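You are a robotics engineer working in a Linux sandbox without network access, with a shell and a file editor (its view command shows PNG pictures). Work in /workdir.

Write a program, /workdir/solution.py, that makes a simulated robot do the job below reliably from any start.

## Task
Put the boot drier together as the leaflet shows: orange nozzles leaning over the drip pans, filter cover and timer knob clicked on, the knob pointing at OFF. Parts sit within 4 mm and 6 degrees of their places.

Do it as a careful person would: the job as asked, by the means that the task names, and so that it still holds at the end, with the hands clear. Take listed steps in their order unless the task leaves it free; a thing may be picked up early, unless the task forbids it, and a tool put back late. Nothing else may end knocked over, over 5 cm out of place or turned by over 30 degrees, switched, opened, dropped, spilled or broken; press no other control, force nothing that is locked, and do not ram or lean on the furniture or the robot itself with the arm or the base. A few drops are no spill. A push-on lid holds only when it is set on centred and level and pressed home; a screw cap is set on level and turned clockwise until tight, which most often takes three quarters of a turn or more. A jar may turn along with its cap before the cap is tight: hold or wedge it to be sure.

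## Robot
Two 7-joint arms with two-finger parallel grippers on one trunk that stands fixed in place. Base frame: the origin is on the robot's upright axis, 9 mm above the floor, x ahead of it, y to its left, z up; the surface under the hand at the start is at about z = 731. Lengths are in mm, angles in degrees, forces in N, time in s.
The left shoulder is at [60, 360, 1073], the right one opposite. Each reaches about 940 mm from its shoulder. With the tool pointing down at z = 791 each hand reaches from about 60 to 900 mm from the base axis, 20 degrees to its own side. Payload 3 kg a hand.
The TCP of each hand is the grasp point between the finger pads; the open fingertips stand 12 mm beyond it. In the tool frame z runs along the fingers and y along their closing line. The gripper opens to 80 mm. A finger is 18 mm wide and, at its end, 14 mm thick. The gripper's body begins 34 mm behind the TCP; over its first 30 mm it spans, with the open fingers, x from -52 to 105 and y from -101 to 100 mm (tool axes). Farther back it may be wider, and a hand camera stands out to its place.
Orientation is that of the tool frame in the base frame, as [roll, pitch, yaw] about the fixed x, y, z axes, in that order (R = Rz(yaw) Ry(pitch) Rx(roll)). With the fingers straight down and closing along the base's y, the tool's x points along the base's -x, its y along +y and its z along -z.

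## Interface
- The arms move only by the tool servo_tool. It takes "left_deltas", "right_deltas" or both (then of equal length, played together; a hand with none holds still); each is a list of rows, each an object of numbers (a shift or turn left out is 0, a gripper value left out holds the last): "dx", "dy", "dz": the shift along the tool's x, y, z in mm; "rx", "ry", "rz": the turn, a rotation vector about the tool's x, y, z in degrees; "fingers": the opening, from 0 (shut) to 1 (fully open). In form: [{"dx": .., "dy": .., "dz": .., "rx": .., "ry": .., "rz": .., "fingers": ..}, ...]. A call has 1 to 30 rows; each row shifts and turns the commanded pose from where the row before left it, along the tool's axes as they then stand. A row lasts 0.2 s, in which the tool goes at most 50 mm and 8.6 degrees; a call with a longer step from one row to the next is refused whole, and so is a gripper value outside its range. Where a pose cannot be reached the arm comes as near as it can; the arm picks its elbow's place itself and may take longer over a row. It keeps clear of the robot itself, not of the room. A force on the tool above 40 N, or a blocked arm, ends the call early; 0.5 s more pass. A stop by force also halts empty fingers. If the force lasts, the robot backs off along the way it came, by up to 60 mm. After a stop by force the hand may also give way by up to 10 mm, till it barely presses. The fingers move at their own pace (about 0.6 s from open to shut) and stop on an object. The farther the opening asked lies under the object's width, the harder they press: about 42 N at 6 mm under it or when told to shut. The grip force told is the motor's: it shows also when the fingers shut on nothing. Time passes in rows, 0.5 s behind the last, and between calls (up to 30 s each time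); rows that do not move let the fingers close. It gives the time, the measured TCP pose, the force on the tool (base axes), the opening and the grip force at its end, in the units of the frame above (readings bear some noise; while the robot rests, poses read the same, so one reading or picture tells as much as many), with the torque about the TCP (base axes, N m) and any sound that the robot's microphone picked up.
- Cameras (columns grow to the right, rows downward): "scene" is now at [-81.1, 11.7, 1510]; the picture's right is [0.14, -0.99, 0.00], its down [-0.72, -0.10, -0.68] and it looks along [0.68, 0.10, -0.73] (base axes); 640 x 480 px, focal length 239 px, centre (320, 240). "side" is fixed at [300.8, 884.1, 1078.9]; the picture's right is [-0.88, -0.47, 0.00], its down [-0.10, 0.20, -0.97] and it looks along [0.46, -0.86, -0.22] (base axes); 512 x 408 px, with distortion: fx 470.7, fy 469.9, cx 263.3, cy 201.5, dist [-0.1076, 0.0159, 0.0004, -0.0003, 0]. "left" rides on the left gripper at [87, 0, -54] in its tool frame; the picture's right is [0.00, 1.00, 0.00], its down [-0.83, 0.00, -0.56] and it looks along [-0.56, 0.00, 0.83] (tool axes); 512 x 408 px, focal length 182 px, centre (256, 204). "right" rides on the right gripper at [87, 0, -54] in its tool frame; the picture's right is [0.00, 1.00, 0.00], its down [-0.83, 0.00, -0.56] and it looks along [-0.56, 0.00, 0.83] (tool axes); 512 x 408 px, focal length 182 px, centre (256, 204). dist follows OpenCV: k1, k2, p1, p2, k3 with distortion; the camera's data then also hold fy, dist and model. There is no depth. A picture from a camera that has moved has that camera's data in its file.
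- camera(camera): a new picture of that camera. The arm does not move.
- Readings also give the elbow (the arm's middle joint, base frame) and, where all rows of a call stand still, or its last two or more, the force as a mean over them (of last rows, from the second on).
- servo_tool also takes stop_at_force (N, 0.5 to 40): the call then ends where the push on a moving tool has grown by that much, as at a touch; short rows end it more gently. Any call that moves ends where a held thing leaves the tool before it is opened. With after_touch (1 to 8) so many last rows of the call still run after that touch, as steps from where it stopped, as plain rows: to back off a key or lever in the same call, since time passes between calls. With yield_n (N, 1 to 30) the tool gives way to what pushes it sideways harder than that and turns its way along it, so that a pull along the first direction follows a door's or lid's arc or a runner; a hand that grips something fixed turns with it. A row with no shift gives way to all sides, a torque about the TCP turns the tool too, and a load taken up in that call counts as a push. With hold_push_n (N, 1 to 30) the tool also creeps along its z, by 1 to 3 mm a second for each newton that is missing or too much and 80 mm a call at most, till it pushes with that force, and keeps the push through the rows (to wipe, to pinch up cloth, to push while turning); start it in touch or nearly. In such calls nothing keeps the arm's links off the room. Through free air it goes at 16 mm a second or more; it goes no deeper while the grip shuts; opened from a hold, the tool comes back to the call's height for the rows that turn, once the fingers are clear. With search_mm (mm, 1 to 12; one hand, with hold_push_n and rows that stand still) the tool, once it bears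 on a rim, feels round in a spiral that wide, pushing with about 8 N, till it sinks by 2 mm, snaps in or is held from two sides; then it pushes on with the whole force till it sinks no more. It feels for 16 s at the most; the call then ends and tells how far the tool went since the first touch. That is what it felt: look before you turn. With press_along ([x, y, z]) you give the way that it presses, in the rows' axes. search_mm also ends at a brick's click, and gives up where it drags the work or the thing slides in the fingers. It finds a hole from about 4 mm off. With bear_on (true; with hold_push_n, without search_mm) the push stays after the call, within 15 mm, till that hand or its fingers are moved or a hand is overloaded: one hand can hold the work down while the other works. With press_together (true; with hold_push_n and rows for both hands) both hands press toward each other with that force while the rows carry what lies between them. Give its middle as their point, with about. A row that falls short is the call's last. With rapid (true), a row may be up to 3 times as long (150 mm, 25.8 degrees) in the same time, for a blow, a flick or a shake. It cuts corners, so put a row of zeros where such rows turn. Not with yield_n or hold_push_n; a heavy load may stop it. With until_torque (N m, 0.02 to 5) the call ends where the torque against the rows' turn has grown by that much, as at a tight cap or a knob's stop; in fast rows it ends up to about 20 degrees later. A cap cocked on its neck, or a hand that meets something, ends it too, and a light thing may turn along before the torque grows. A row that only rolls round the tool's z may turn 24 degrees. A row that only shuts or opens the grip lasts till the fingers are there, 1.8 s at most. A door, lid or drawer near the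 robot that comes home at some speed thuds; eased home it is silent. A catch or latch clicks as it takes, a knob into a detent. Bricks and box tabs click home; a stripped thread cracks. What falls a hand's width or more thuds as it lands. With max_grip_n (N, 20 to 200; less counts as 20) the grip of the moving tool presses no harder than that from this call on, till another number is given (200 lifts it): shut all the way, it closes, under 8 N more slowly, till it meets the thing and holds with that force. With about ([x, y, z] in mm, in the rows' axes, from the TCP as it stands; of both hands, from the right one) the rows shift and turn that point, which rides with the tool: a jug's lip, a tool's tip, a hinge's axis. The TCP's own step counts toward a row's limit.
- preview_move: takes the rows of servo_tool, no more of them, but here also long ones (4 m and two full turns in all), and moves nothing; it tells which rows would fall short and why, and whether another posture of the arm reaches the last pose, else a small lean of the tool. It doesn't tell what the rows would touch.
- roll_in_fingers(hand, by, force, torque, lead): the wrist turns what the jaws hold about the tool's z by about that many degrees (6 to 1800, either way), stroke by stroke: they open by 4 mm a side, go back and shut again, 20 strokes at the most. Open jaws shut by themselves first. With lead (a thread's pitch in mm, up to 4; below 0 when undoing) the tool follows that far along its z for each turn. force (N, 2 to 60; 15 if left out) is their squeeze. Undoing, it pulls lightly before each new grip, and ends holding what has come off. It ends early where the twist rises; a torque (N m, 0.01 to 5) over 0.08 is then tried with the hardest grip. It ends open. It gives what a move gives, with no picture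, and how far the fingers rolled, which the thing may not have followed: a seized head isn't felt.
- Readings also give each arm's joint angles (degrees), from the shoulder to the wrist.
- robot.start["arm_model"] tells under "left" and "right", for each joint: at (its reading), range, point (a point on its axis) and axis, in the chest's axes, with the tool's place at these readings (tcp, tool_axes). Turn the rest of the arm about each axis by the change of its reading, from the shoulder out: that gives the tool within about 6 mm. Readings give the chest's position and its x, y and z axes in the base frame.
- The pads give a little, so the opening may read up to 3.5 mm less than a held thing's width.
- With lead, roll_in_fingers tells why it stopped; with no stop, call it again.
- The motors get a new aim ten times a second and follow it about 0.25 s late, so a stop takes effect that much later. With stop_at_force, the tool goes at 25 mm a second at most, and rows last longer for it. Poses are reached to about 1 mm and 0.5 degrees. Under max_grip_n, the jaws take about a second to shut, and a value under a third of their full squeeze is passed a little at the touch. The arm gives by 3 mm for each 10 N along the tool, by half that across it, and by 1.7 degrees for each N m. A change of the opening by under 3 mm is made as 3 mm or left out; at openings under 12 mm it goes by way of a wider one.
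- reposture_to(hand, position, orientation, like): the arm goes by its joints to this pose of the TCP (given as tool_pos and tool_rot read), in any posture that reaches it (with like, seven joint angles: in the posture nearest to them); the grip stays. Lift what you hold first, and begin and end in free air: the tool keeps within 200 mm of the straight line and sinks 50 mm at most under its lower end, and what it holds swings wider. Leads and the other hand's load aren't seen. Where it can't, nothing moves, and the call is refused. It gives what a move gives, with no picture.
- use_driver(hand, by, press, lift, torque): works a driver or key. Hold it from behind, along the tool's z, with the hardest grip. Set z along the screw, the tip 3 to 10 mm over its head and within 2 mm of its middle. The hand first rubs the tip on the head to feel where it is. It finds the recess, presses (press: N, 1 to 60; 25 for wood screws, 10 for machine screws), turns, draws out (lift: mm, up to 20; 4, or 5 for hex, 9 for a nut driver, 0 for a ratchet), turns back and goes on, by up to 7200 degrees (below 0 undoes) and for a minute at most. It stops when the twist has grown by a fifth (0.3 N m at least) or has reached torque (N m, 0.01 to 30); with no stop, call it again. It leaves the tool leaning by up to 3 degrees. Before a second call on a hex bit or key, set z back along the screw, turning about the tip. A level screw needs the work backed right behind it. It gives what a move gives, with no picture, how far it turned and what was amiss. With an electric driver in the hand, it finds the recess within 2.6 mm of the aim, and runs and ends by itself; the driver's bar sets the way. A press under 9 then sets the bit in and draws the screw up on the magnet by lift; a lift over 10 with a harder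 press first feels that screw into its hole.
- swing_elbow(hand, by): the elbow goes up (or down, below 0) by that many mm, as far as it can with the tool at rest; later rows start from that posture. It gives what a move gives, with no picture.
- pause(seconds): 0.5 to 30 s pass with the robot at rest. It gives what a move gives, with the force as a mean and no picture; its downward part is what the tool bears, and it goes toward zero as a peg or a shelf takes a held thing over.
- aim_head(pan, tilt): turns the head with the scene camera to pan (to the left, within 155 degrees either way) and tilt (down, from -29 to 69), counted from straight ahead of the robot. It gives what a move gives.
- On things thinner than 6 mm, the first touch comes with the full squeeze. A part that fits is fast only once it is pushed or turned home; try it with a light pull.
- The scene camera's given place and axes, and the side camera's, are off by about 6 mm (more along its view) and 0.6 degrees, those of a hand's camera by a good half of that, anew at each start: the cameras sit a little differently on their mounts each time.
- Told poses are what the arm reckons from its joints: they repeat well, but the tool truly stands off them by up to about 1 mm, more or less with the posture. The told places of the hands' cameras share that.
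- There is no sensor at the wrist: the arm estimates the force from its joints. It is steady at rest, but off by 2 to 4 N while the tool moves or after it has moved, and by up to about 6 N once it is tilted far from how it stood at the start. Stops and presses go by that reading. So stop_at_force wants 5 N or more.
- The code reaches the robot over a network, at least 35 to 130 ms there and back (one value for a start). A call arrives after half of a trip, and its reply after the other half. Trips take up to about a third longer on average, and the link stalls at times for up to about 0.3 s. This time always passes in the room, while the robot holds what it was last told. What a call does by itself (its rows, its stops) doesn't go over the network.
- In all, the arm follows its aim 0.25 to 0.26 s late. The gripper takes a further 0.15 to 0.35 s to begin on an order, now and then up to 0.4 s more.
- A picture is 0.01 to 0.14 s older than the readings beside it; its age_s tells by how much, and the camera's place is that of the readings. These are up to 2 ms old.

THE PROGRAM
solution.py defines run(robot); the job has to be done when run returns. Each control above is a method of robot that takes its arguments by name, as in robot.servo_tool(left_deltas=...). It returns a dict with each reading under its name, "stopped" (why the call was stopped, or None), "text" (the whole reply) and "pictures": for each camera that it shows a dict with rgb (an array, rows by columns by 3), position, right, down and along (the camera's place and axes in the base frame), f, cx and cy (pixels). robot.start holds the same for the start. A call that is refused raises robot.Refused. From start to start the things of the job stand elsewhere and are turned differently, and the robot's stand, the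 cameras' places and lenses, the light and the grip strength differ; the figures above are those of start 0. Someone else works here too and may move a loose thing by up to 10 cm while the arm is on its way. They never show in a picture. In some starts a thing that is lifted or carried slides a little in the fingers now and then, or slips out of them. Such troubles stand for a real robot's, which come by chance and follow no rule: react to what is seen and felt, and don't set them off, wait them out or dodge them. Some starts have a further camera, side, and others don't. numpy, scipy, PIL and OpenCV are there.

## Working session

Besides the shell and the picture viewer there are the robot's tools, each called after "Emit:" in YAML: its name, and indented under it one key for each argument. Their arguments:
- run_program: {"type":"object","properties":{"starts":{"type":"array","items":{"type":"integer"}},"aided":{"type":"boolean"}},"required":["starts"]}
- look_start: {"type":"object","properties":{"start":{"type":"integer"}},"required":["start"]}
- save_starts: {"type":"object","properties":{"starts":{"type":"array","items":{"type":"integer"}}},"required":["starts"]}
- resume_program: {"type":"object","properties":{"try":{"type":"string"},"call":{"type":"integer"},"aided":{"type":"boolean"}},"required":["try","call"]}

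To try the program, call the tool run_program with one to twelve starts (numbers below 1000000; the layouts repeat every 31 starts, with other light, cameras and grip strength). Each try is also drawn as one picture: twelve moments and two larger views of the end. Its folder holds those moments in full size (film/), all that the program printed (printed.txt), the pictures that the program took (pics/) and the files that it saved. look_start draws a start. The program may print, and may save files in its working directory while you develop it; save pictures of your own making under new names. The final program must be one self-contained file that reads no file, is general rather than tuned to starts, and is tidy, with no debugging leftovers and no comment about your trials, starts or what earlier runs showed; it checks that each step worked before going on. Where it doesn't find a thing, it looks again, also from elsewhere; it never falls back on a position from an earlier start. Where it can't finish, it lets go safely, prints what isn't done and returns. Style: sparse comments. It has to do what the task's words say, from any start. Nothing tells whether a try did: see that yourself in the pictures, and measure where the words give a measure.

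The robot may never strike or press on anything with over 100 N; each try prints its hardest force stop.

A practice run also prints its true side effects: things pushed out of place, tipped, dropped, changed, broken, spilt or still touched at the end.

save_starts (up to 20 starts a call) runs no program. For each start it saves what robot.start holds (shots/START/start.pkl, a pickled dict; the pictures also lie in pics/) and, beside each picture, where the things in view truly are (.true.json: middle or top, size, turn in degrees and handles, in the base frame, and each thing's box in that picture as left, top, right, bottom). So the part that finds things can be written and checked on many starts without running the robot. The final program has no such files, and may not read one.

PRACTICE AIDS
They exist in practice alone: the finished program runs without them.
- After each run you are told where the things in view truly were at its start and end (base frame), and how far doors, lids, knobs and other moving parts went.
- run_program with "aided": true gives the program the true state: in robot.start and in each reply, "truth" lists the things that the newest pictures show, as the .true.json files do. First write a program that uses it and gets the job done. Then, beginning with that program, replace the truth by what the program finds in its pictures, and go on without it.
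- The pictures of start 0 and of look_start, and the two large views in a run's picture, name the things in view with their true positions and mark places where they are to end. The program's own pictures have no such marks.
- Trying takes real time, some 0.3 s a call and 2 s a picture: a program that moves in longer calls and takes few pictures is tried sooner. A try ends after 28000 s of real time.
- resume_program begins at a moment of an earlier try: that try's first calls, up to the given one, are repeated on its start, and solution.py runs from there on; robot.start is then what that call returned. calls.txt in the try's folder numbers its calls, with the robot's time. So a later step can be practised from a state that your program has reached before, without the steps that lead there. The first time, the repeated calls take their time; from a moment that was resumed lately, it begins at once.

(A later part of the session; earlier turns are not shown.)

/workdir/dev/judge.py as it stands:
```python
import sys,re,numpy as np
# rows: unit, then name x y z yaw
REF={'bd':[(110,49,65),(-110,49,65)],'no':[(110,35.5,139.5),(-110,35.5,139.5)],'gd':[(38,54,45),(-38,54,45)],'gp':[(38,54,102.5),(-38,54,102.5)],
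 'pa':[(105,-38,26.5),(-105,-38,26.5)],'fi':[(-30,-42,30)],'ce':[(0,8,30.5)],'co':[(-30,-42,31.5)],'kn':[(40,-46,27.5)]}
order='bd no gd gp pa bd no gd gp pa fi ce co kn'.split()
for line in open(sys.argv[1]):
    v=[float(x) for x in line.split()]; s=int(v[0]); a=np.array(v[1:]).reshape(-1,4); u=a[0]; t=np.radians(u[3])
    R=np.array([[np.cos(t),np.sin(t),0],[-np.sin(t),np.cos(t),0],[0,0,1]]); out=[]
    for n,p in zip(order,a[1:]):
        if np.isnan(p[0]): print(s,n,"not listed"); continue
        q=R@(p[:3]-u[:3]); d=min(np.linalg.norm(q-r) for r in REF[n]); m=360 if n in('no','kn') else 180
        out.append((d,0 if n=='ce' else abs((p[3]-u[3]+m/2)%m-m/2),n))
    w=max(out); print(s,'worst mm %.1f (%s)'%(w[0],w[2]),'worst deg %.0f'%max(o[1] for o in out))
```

View /workdir/pics/f547.png

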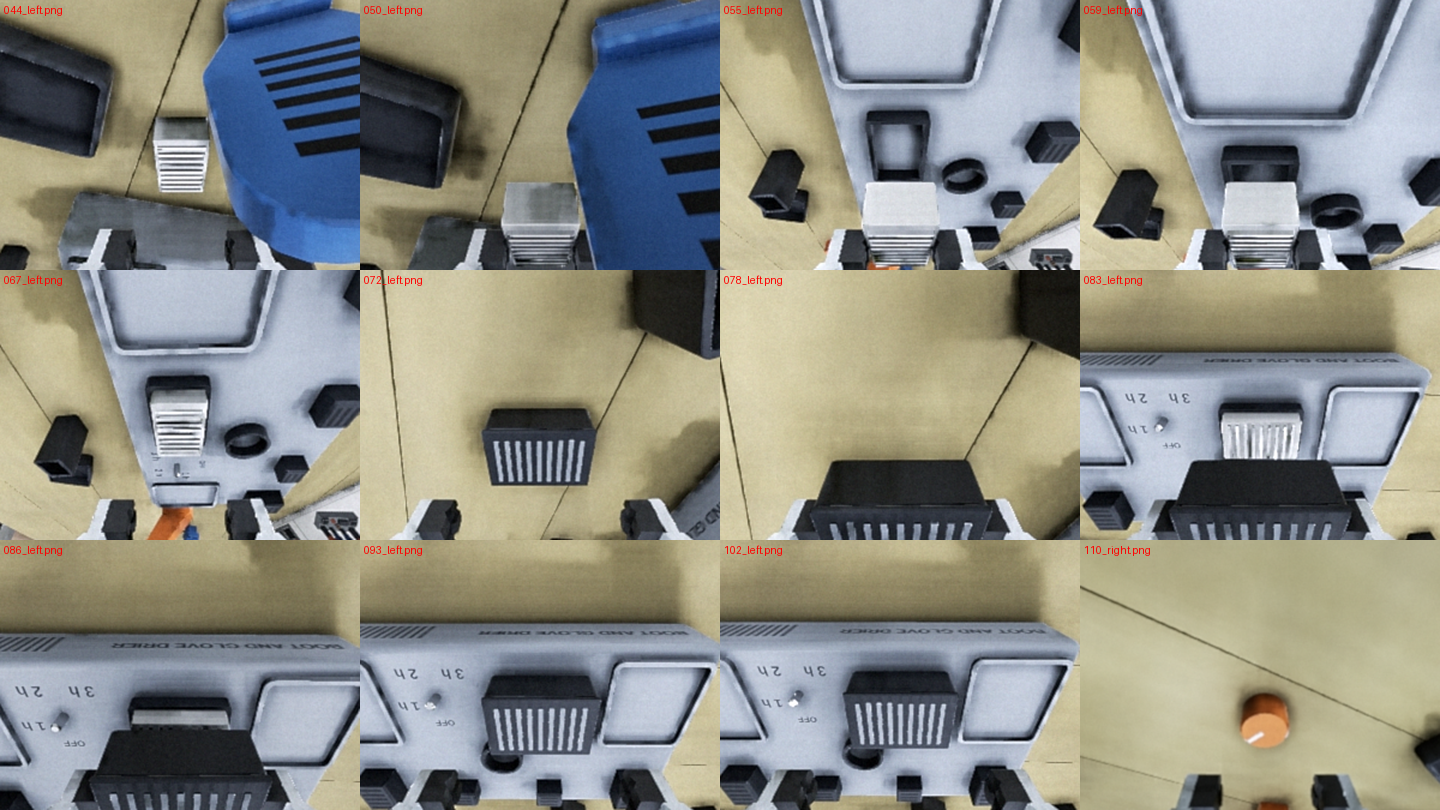

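Emit:
run_program:
  starts: [548,549,550,551,552,553,554]

```text
start 548: the program ran to its end; ended at 823 s after 469 calls; force stops 0; side effects: none; picture: runs/049_start548/film.png
truly, at the start (base frame, mm): drier unit middle [721.0, 23.0, 773.0], turned -96.0 degrees; boot duct middle [627.0, 360.0, 785.0], turned -117.0 degrees; boot nozzle middle [826.0, 255.0, 782.0], turned -112.0 degrees; glove duct middle [556.0, 316.0, 765.0], turned -127.0 degrees; glove paddle middle [905.0, 179.0, 783.0], turned 76.0 degrees; drip pan middle [707.0, 317.0, 746.0], turned 43.0 degrees; boot duct middle [852.0, -310.0, 785.0], turned -124.0 degrees; boot nozzle middle [742.0, -258.0, 782.0], turned -161.0 degrees; glove duct middle [839.0, -111.0, 765.0], turned -7.0 degrees; glove paddle middle [670.0, -305.0, 783.0], turned -99.0 degrees; drip pan middle [660.0, -196.0, 746.0], turned -20.0 degrees; air filter middle [572.0, 155.0, 748.0], turned -107.0 degrees; cedar block middle [450.0, -213.0, 750.0], turned 47.0 degrees; filter cover middle [547.0, -12.0, 751.0], turned 144.0 degrees; timer knob middle [556.0, -106.0, 747.0], turned 31.0 degrees
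truly, at the end (base frame, mm): drier unit middle [721.0, 23.0, 773.0], turned -96.0 degrees; boot duct middle [780.0, 128.0, 838.0], turned -96.0 degrees; boot nozzle middle [767.0, 129.0, 912.0], turned -96.0 degrees; glove duct middle [778.0, 55.0, 818.0], turned -96.0 degrees; glove paddle middle [779.0, 55.0, 875.0], turned 84.0 degrees; drip pan middle [672.0, -77.0, 799.0], turned 85.0 degrees; boot duct middle [757.0, -91.0, 838.0], turned -96.0 degrees; boot nozzle middle [744.0, -89.0, 912.0], turned -96.0 degrees; glove duct middle [771.0, -20.0, 818.0], turned 84.0 degrees; glove paddle middle [771.0, -20.0, 875.0], turned -95.0 degrees; drip pan middle [694.0, 131.0, 799.0], turned -96.0 degrees; air filter middle [682.0, 57.0, 802.0], turned -96.0 degrees; cedar block middle [729.0, 22.0, 803.0], turned 48.0 degrees; filter cover middle [682.0, 57.0, 804.0], turned 84.0 degrees; timer knob middle [671.0, -12.0, 800.0], turned -93.0 degrees; splash guard middle [526.0, -864.0, 748.0], turned -99.0 degrees

start 549: the program ran to its end; ended at 687 s after 390 calls; force stops 0; side effects: none; picture: runs/049_start549/film.png
truly, at the start (base frame, mm): drier unit middle [694.0, 85.0, 783.0], turned -89.0 degrees; boot duct middle [628.0, 316.0, 795.0], turned -76.0 degrees; boot nozzle middle [827.0, 336.0, 793.0], turned -128.0 degrees; glove duct middle [838.0, 120.0, 775.0], turned 129.0 degrees; glove paddle middle [690.0, 415.0, 794.0], turned 26.0 degrees; drip pan middle [526.0, 272.0, 757.0], turned -135.0 degrees; boot duct middle [617.0, -135.0, 795.0], turned -74.0 degrees; boot nozzle middle [726.0, -306.0, 793.0], turned 16.0 degrees; glove duct middle [434.0, -79.0, 775.0], turned -118.0 degrees; glove paddle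 middle [526.0, -163.0, 794.0], turned -115.0 degrees; drip pan middle [807.0, -142.0, 757.0], turned -23.0 degrees; air filter middle [473.0, 176.0, 759.0], turned 87.0 degrees; cedar block middle [396.0, -191.0, 761.0], turned -115.0 degrees; filter cover middle [507.0, 32.0, 762.0], turned -128.0 degrees; timer knob middle [565.0, -259.0, 758.0], turned -2.0 degrees
truly, at the end (base frame, mm): drier unit middle [694.0, 85.0, 783.0], turned -89.0 degrees; boot duct middle [740.0, 196.0, 848.0], turned 91.0 degrees; boot nozzle middle [726.0, 196.0, 923.0], turned -89.0 degrees; glove duct middle [749.0, 48.0, 828.0], turned 91.0 degrees; glove paddle middle [748.0, 124.0, 886.0], turned -89.0 degrees; drip pan middle [654.0, 190.0, 810.0], turned 90.0 degrees; boot duct middle [743.0, -24.0, 848.0], turned -89.0 degrees; boot nozzle middle [730.0, -24.0, 923.0], turned -89.0 degrees; glove duct middle [748.0, 124.0, 828.0], turned -89.0 degrees; glove paddle middle [748.0, 49.0, 886.0], turned -89.0 degrees; drip pan middle [657.0, -21.0, 810.0], turned 91.0 degrees; air filter middle [651.0, 114.0, 813.0], turned -89.0 degrees; cedar block middle [701.0, 86.0, 814.0], turned -59.0 degrees; filter cover middle [651.0, 115.0, 815.0], turned -89.0 degrees; timer knob middle [648.0, 45.0, 811.0], turned -89.0 degrees; splash guard middle [547.0, -861.0, 759.0], turned -95.0 degrees
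things have changed round the timer knob

start 550: the program ran to its end; ended at 713 s after 398 calls; force stops 0; side effects: none; picture: runs/049_start550/film.png
truly, at the start (base frame, mm): drier unit middle [762.0, -34.0, 772.0], turned -77.0 degrees; boot duct middle [864.0, 167.0, 784.0], turned 27.0 degrees; boot nozzle middle [837.0, 271.0, 782.0], turned -73.0 degrees; glove duct middle [746.0, 374.0, 764.0], turned -49.0 degrees; glove paddle middle [748.0, 208.0, 783.0], turned 96.0 degrees; drip pan middle [551.0, 171.0, 746.0], turned 122.0 degrees; boot duct middle [828.0, -394.0, 784.0], turned 15.0 degrees; boot nozzle middle [764.0, -248.0, 782.0], turned -14.0 degrees; glove duct middle [553.0, -230.0, 764.0], turned -45.0 degrees; glove paddle middle [585.0, -365.0, 783.0], turned -70.0 degrees; drip pan middle [648.0, -262.0, 746.0], turned -180.0 degrees; air filter middle [571.0, 4.0, 748.0], turned -89.0 degrees; cedar block middle [645.0, -144.0, 750.0], turned 101.0 degrees; filter cover middle [531.0, -124.0, 751.0], turned 146.0 degrees; timer knob middle [692.0, -381.0, 747.0], turned -17.0 degrees
truly, at the end (base frame, mm): drier unit middle [762.0, -34.0, 772.0], turned -77.0 degrees; boot duct middle [784.0, 84.0, 837.0], turned -76.0 degrees; boot nozzle middle [771.0, 80.0, 912.0], turned -76.0 degrees; glove duct middle [807.0, 15.0, 817.0], turned 103.0 degrees; glove paddle middle [807.0, 16.0, 875.0], turned 103.0 degrees; drip pan middle [702.0, 60.0, 799.0], turned 103.0 degrees; boot duct middle [834.0, -130.0, 837.0], turned 103.0 degrees; boot nozzle middle [820.0, -133.0, 912.0], turned -77.0 degrees; glove duct middle [824.0, -59.0, 817.0], turned 104.0 degrees; glove paddle middle [824.0,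 -59.0, 875.0], turned 104.0 degrees; drip pan middle [749.0, -145.0, 799.0], turned -77.0 degrees; air filter middle [715.0, -14.0, 802.0], turned -77.0 degrees; cedar block middle [771.0, -32.0, 803.0], turned -66.0 degrees; filter cover middle [715.0, -14.0, 804.0], turned 103.0 degrees; timer knob middle [727.0, -84.0, 800.0], turned -77.0 degrees

start 551: the program ran to its end; ended at 695 s after 381 calls; force stops 0; side effects: none; picture: runs/049_start551/film.png
truly, at the start (base frame, mm): drier unit middle [725.0, 34.0, 770.0], turned -82.0 degrees; boot duct middle [722.0, 303.0, 783.0], turned -121.0 degrees; boot nozzle middle [613.0, 344.0, 780.0], turned -22.0 degrees; glove duct middle [822.0, 404.0, 763.0], turned 102.0 degrees; glove paddle middle [792.0, 240.0, 781.0], turned -63.0 degrees; drip pan middle [485.0, 216.0, 744.0], turned -173.0 degrees; boot duct middle [727.0, -157.0, 783.0], turned 127.0 degrees; boot nozzle middle [837.0, -299.0, 780.0], turned -98.0 degrees; glove duct middle [641.0, -158.0, 763.0], turned 33.0 degrees; glove paddle middle [860.0, -40.0, 781.0], turned -165.0 degrees; drip pan middle [527.0, -76.0, 744.0], turned 27.0 degrees; air filter middle [570.0, 200.0, 746.0], turned 155.0 degrees; cedar block middle [717.0, -258.0, 748.0], turned -5.0 degrees; filter cover middle [565.0, 31.0, 749.0], turned 143.0 degrees; timer knob middle [528.0, -179.0, 745.0], turned 44.0 degrees
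truly, at the end (base frame, mm): drier unit middle [725.0, 34.0, 770.0], turned -82.0 degrees; boot duct middle [757.0, 150.0, 835.0], turned -82.0 degrees; boot nozzle middle [743.0, 149.0, 910.0], turned -82.0 degrees; glove duct middle [774.0, 80.0, 815.0], turned -82.0 degrees; glove paddle middle [774.0, 80.0, 873.0], turned -82.0 degrees; drip pan middle [672.0, 133.0, 797.0], turned -82.0 degrees; boot duct middle [789.0, -68.0, 835.0], turned 99.0 degrees; boot nozzle middle [775.0, -70.0, 910.0], turned -81.0 degrees; glove duct middle [784.0, 4.0, 815.0], turned -81.0 degrees; glove paddle middle [784.0, 4.0, 873.0], turned -81.0 degrees; drip pan middle [702.0, -76.0, 797.0], turned -82.0 degrees; air filter middle [679.0, 58.0, 801.0], turned 98.0 degrees; cedar block middle [733.0, 36.0, 801.0], turned -118.0 degrees; filter cover middle [679.0, 58.0, 802.0], turned -82.0 degrees; timer knob middle [686.0, -12.0, 798.0], turned -79.0 degrees; splash guard middle [787.0, -897.0, 746.0], turned -82.0 degrees

start 552: the program ran to its end; ended at 911 s after 476 calls; force stops 0; side effects: none; picture: runs/049_start552/film.png
truly, at the start (base frame, mm): drier unit middle [703.0, 43.0, 784.0], turned -85.0 degrees; boot duct middle [442.0, 112.0, 796.0], turned -167.0 degrees; boot nozzle middle [806.0, 344.0, 794.0], turned -3.0 degrees; glove duct middle [735.0, 232.0, 776.0], turned -14.0 degrees; glove paddle middle [523.0, 286.0, 795.0], turned -49.0 degrees; drip pan middle [604.0, 233.0, 758.0], turned -83.0 degrees; boot duct middle [447.0, -41.0, 796.0], turned -6.0 degrees; boot nozzle middle [650.0, -325.0, 794.0], turned -97.0 degrees; glove duct middle [556.0, -288.0, 776.0], turned -50.0 degrees; glove paddle middle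 [681.0, -227.0, 795.0], turned -115.0 degrees; drip pan middle [545.0, -174.0, 758.0], turned -105.0 degrees; air filter middle [561.0, 105.0, 760.0], turned -92.0 degrees; cedar block middle [405.0, -199.0, 762.0], turned 177.0 degrees; filter cover middle [532.0, -38.0, 763.0], turned 158.0 degrees; timer knob middle [657.0, -158.0, 759.0], turned 94.0 degrees
truly, at the end (base frame, mm): drier unit middle [703.0, 43.0, 784.0], turned -85.0 degrees; boot duct middle [742.0, 156.0, 849.0], turned -84.0 degrees; boot nozzle middle [728.0, 155.0, 924.0], turned -85.0 degrees; glove duct middle [760.0, 9.0, 829.0], turned 95.0 degrees; glove paddle middle [754.0, 86.0, 887.0], turned -85.0 degrees; drip pan middle [656.0, 145.0, 811.0], turned -85.0 degrees; boot duct middle [760.0, -63.0, 849.0], turned -85.0 degrees; boot nozzle middle [747.0, -63.0, 924.0], turned -85.0 degrees; glove duct middle [754.0, 85.0, 829.0], turned -85.0 degrees; glove paddle middle [760.0, 9.0, 887.0], turned 96.0 degrees; drip pan middle [674.0, -66.0, 811.0], turned -85.0 degrees; air filter middle [659.0, 69.0, 814.0], turned 94.0 degrees; cedar block middle [711.0, 43.0, 815.0], turned -46.0 degrees; filter cover middle [659.0, 69.0, 816.0], turned -85.0 degrees; timer knob middle [661.0, -1.0, 812.0], turned -84.0 degrees; splash guard middle [605.0, -897.0, 760.0], turned -88.0 degrees
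the air filter isn't where it was
the glove duct left the fingers

start 553: the program ran to its end; ended at 771 s after 407 calls; force stops 0; side effects: none; picture: runs/049_start553/film.png
truly, at the start (base frame, mm): drier unit middle [717.0, 116.0, 774.0], turned -97.0 degrees; boot duct middle [864.0, 96.0, 786.0], turned -4.0 degrees; boot nozzle middle [772.0, 360.0, 783.0], turned 16.0 degrees; glove duct middle [894.0, 303.0, 766.0], turned 43.0 degrees; glove paddle middle [711.0, 331.0, 784.0], turned -98.0 degrees; drip pan middle [548.0, 320.0, 747.0], turned 24.0 degrees; boot duct middle [659.0, -77.0, 786.0], turned 103.0 degrees; boot nozzle middle [701.0, -197.0, 783.0], turned -106.0 degrees; glove duct middle [572.0, 35.0, 766.0], turned 110.0 degrees; glove paddle middle [702.0, -322.0, 784.0], turned 72.0 degrees; drip pan middle [574.0, -98.0, 747.0], turned -84.0 degrees; air filter middle [536.0, 163.0, 749.0], turned -32.0 degrees; cedar block middle [449.0, 47.0, 751.0], turned 95.0 degrees; filter cover middle [565.0, 99.0, 753.0], turned 175.0 degrees; timer knob middle [561.0, -241.0, 748.0], turned 79.0 degrees; leaflet middle [975.0, -250.0, 871.0], turned -100.0 degrees
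truly, at the end (base frame, mm): drier unit middle [717.0, 116.0, 774.0], turned -97.0 degrees; boot duct middle [778.0, 219.0, 839.0], turned -97.0 degrees; boot nozzle middle [765.0, 220.0, 913.0], turned -97.0 degrees; glove duct middle [766.0, 72.0, 819.0], turned 83.0 degrees; glove paddle middle [775.0, 147.0, 876.0], turned -97.0 degrees; drip pan middle [692.0, 225.0, 800.0], turned 84.0 degrees; boot duct middle [751.0, 1.0, 839.0], turned 83.0 degrees; boot nozzle middle [737.0, 3.0, 913.0], turned -97.0 degrees; glove duct middle [775.0, 147.0, 819.0], turned -97.0 degrees; glove paddle middle [767.0, 72.0, 876.0], turned 83.0 degrees; drip pan middle [666.0, 16.0, 800.0], turned -97.0 degrees; air filter middle [679.0, 151.0, 805.0], turned -97.0 degrees; cedar block middle [725.0, 114.0, 804.0], turned -129.0 degrees; filter cover middle [679.0, 151.0, 806.0], turned -97.0 degrees; timer knob middle [666.0, 82.0, 802.0], turned -100.0 degrees; splash guard middle [565.0, -822.0, 749.0], turned -95.0 degrees

start 554: the program ran to its end; ended at 846 s after 460 calls; force stops 0; side effects: none; picture: runs/049_start554/film.png
truly, at the start (base frame, mm): drier unit middle [705.0, 111.0, 769.0], turned -95.0 degrees; boot duct middle [495.0, 303.0, 781.0], turned -159.0 degrees; boot nozzle middle [719.0, 395.0, 778.0], turned 87.0 degrees; glove duct middle [761.0, 324.0, 761.0], turned -29.0 degrees; glove paddle middle [677.0, 476.0, 779.0], turned -1.0 degrees; drip pan middle [602.0, 391.0, 742.0], turned -173.0 degrees; boot duct middle [725.0, -95.0, 781.0], turned 124.0 degrees; boot nozzle middle [620.0, -108.0, 778.0], turned 3.0 degrees; glove duct middle [861.0, 237.0, 761.0], turned -17.0 degrees; glove paddle middle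 [500.0, 93.0, 779.0], turned -5.0 degrees; drip pan middle [548.0, -13.0, 742.0], turned -178.0 degrees; air filter middle [545.0, 197.0, 744.0], turned -62.0 degrees; cedar block middle [605.0, -219.0, 746.0], turned 25.0 degrees; filter cover middle [464.0, 171.0, 747.0], turned 94.0 degrees; timer knob middle [465.0, -55.0, 743.0], turned -164.0 degrees
truly, at the end (base frame, mm): drier unit middle [705.0, 111.0, 769.0], turned -95.0 degrees; boot duct middle [763.0, 217.0, 834.0], turned -95.0 degrees; boot nozzle middle [749.0, 218.0, 908.0], turned -95.0 degrees; glove duct middle [755.0, 68.0, 814.0], turned -95.0 degrees; glove paddle middle [761.0, 143.0, 871.0], turned -95.0 degrees; drip pan middle [677.0, 219.0, 795.0], turned 84.0 degrees; boot duct middle [743.0, -3.0, 834.0], turned 85.0 degrees; boot nozzle middle [729.0, -1.0, 908.0], turned -95.0 degrees; glove duct middle [762.0, 144.0, 814.0], turned -95.0 degrees; glove paddle middle [755.0, 68.0, 871.0], turned 86.0 degrees; drip pan middle [658.0, 9.0, 795.0], turned 85.0 degrees; air filter middle [666.0, 145.0, 799.0], turned -96.0 degrees; cedar block middle [713.0, 111.0, 799.0], turned -89.0 degrees; filter cover middle [666.0, 145.0, 800.0], turned 85.0 degrees; timer knob middle [655.0, 75.0, 796.0], turned -95.0 degrees; splash guard middle [520.0, -785.0, 744.0], turned -98.0 degrees
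things have changed round the timer knob
the drip pan left the fingers
```

```bash
cd /workdir && cat > /tmp/e49.txt <<'EOF'
548 721 23 773 -96 780 128 838 -96 767 129 912 -96 778 55 818 -96 779 55 875 84 672 -77 799 85 757 -91 838 -96 744 -89 912 -96 771 -20 818 84 771 -20 875 -95 694 131 799 -96 682 57 802 -96 729 22 803 48 682 57 804 84 671 -12 800 -93
549 694 85 783 -89 740 196 848 91 726 196 923 -89 749 48 828 91 748 124 886 -89 654 190 810 90 743 -24 848 -89 730 -24 923 -89 748 124 828 -89 748 49 886 -89 657 -21 810 91 651 114 813 -89 701 86 814 -59 651 115 815 -89 648 45 811 -89
550 762 -34 772 -77 784 84 837 -76 771 80 912 -76 807 15 817 103 807 16 875 103 702 60 799 103 834 -130 837 103 820 -133 912 -77 824 -59 817 104 824 -59 875 104 749 -145 799 -77 715 -14 802 -77 771 -32 803 -66 715 -14 804 103 727 -84 800 -77
551 725 34 770 -82 757 150 835 -82 743 149 910 -82 774 80 815 -82 774 80 873 -82 672 133 797 -82 789 -68 835 99 775 -70 910 -81 784 4 815 -81 784 4 873 -81 702 -76 797 -82 679 58 801 98 733 36 801 -118 679 58 802 -82 686 -12 798 -79
552 703 43 784 -85 742 156 849 -84 728 155 924 -85 760 9 829 95 754 86 887 -85 656 145 811 -85 760 -63 849 -85 747 -63 924 -85 754 85 829 -85 760 9 887 96 674 -66 811 -85 659 69 814 94 711 43 815 -46 659 69 816 -85 661 -1 812 -84
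553 717 116 774 -97 778 219 839 -97 765 220 913 -97 766 72 819 83 775 147 876 -97 692 225 800 84 751 1 839 83 737 3 913 -97 775 147 819 -97 767 72 876 83 666 16 800 -97 679 151 805 -97 725 114 804 -129 679 151 806 -97 666 82 802 -100
554 705 111 769 -95 763 217 834 -95 749 218 908 -95 755 68 814 -95 761 143 871 -95 677 219 795 84 743 -3 834 85 729 -1 908 -95 762 144 814 -95 755 68 871 86 658 9 795 85 666 145 799 -96 713 111 799 -89 666 145 800 85 655 75 796 -95
EOF
python dev/judge.py /tmp/e49.txt
echo tries with drops: $(grep -l "left the fingers" runs/04[789]_*/printed.txt | wc -l), drops: $(cat runs/04[789]_*/printed.txt | grep -c "left the fingers")
echo tries with regrip/reseat: $(grep -lE "doesn't|no proper|across its|askew" runs/04[789]_*/printed.txt | wc -l)
cat runs/04[789]_*/printed.txt | sed -E 's/(air filter|filter cover|timer knob|cedar block|drip pan|glove duct|glove paddle|boot duct|boot nozzle)/X/' | sort | uniq -c
for d in runs/04[789]_*; do cmp -s $d/solution.py solution.py || echo differs $d; done; md5sum solution.py old/solution_ctx11a.py
```

```text
548 worst mm 1.5 (no) worst deg 3
549 worst mm 1.9 (bd) worst deg 1
550 worst mm 1.5 (no) worst deg 1
551 worst mm 2.2 (no) worst deg 3
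552 worst mm 1.6 (bd) worst deg 1
553 worst mm 2.0 (no) worst deg 3
554 worst mm 2.0 (no) worst deg 1
tries with drops: 11, drops: 19
tries with regrip/reseat: 8
      1 no proper hold on the X
      3 the X doesn't go in
      4 the X doesn't sit as it should
      3 the X is held across its corners
      8 the X isn't where it was
     19 the X left the fingers
      7 things have changed round the X
35128d2f7e475f5c675852198dbbf3f0  solution.py
35128d2f7e475f5c675852198dbbf3f0  old/solution_ctx11a.py
```

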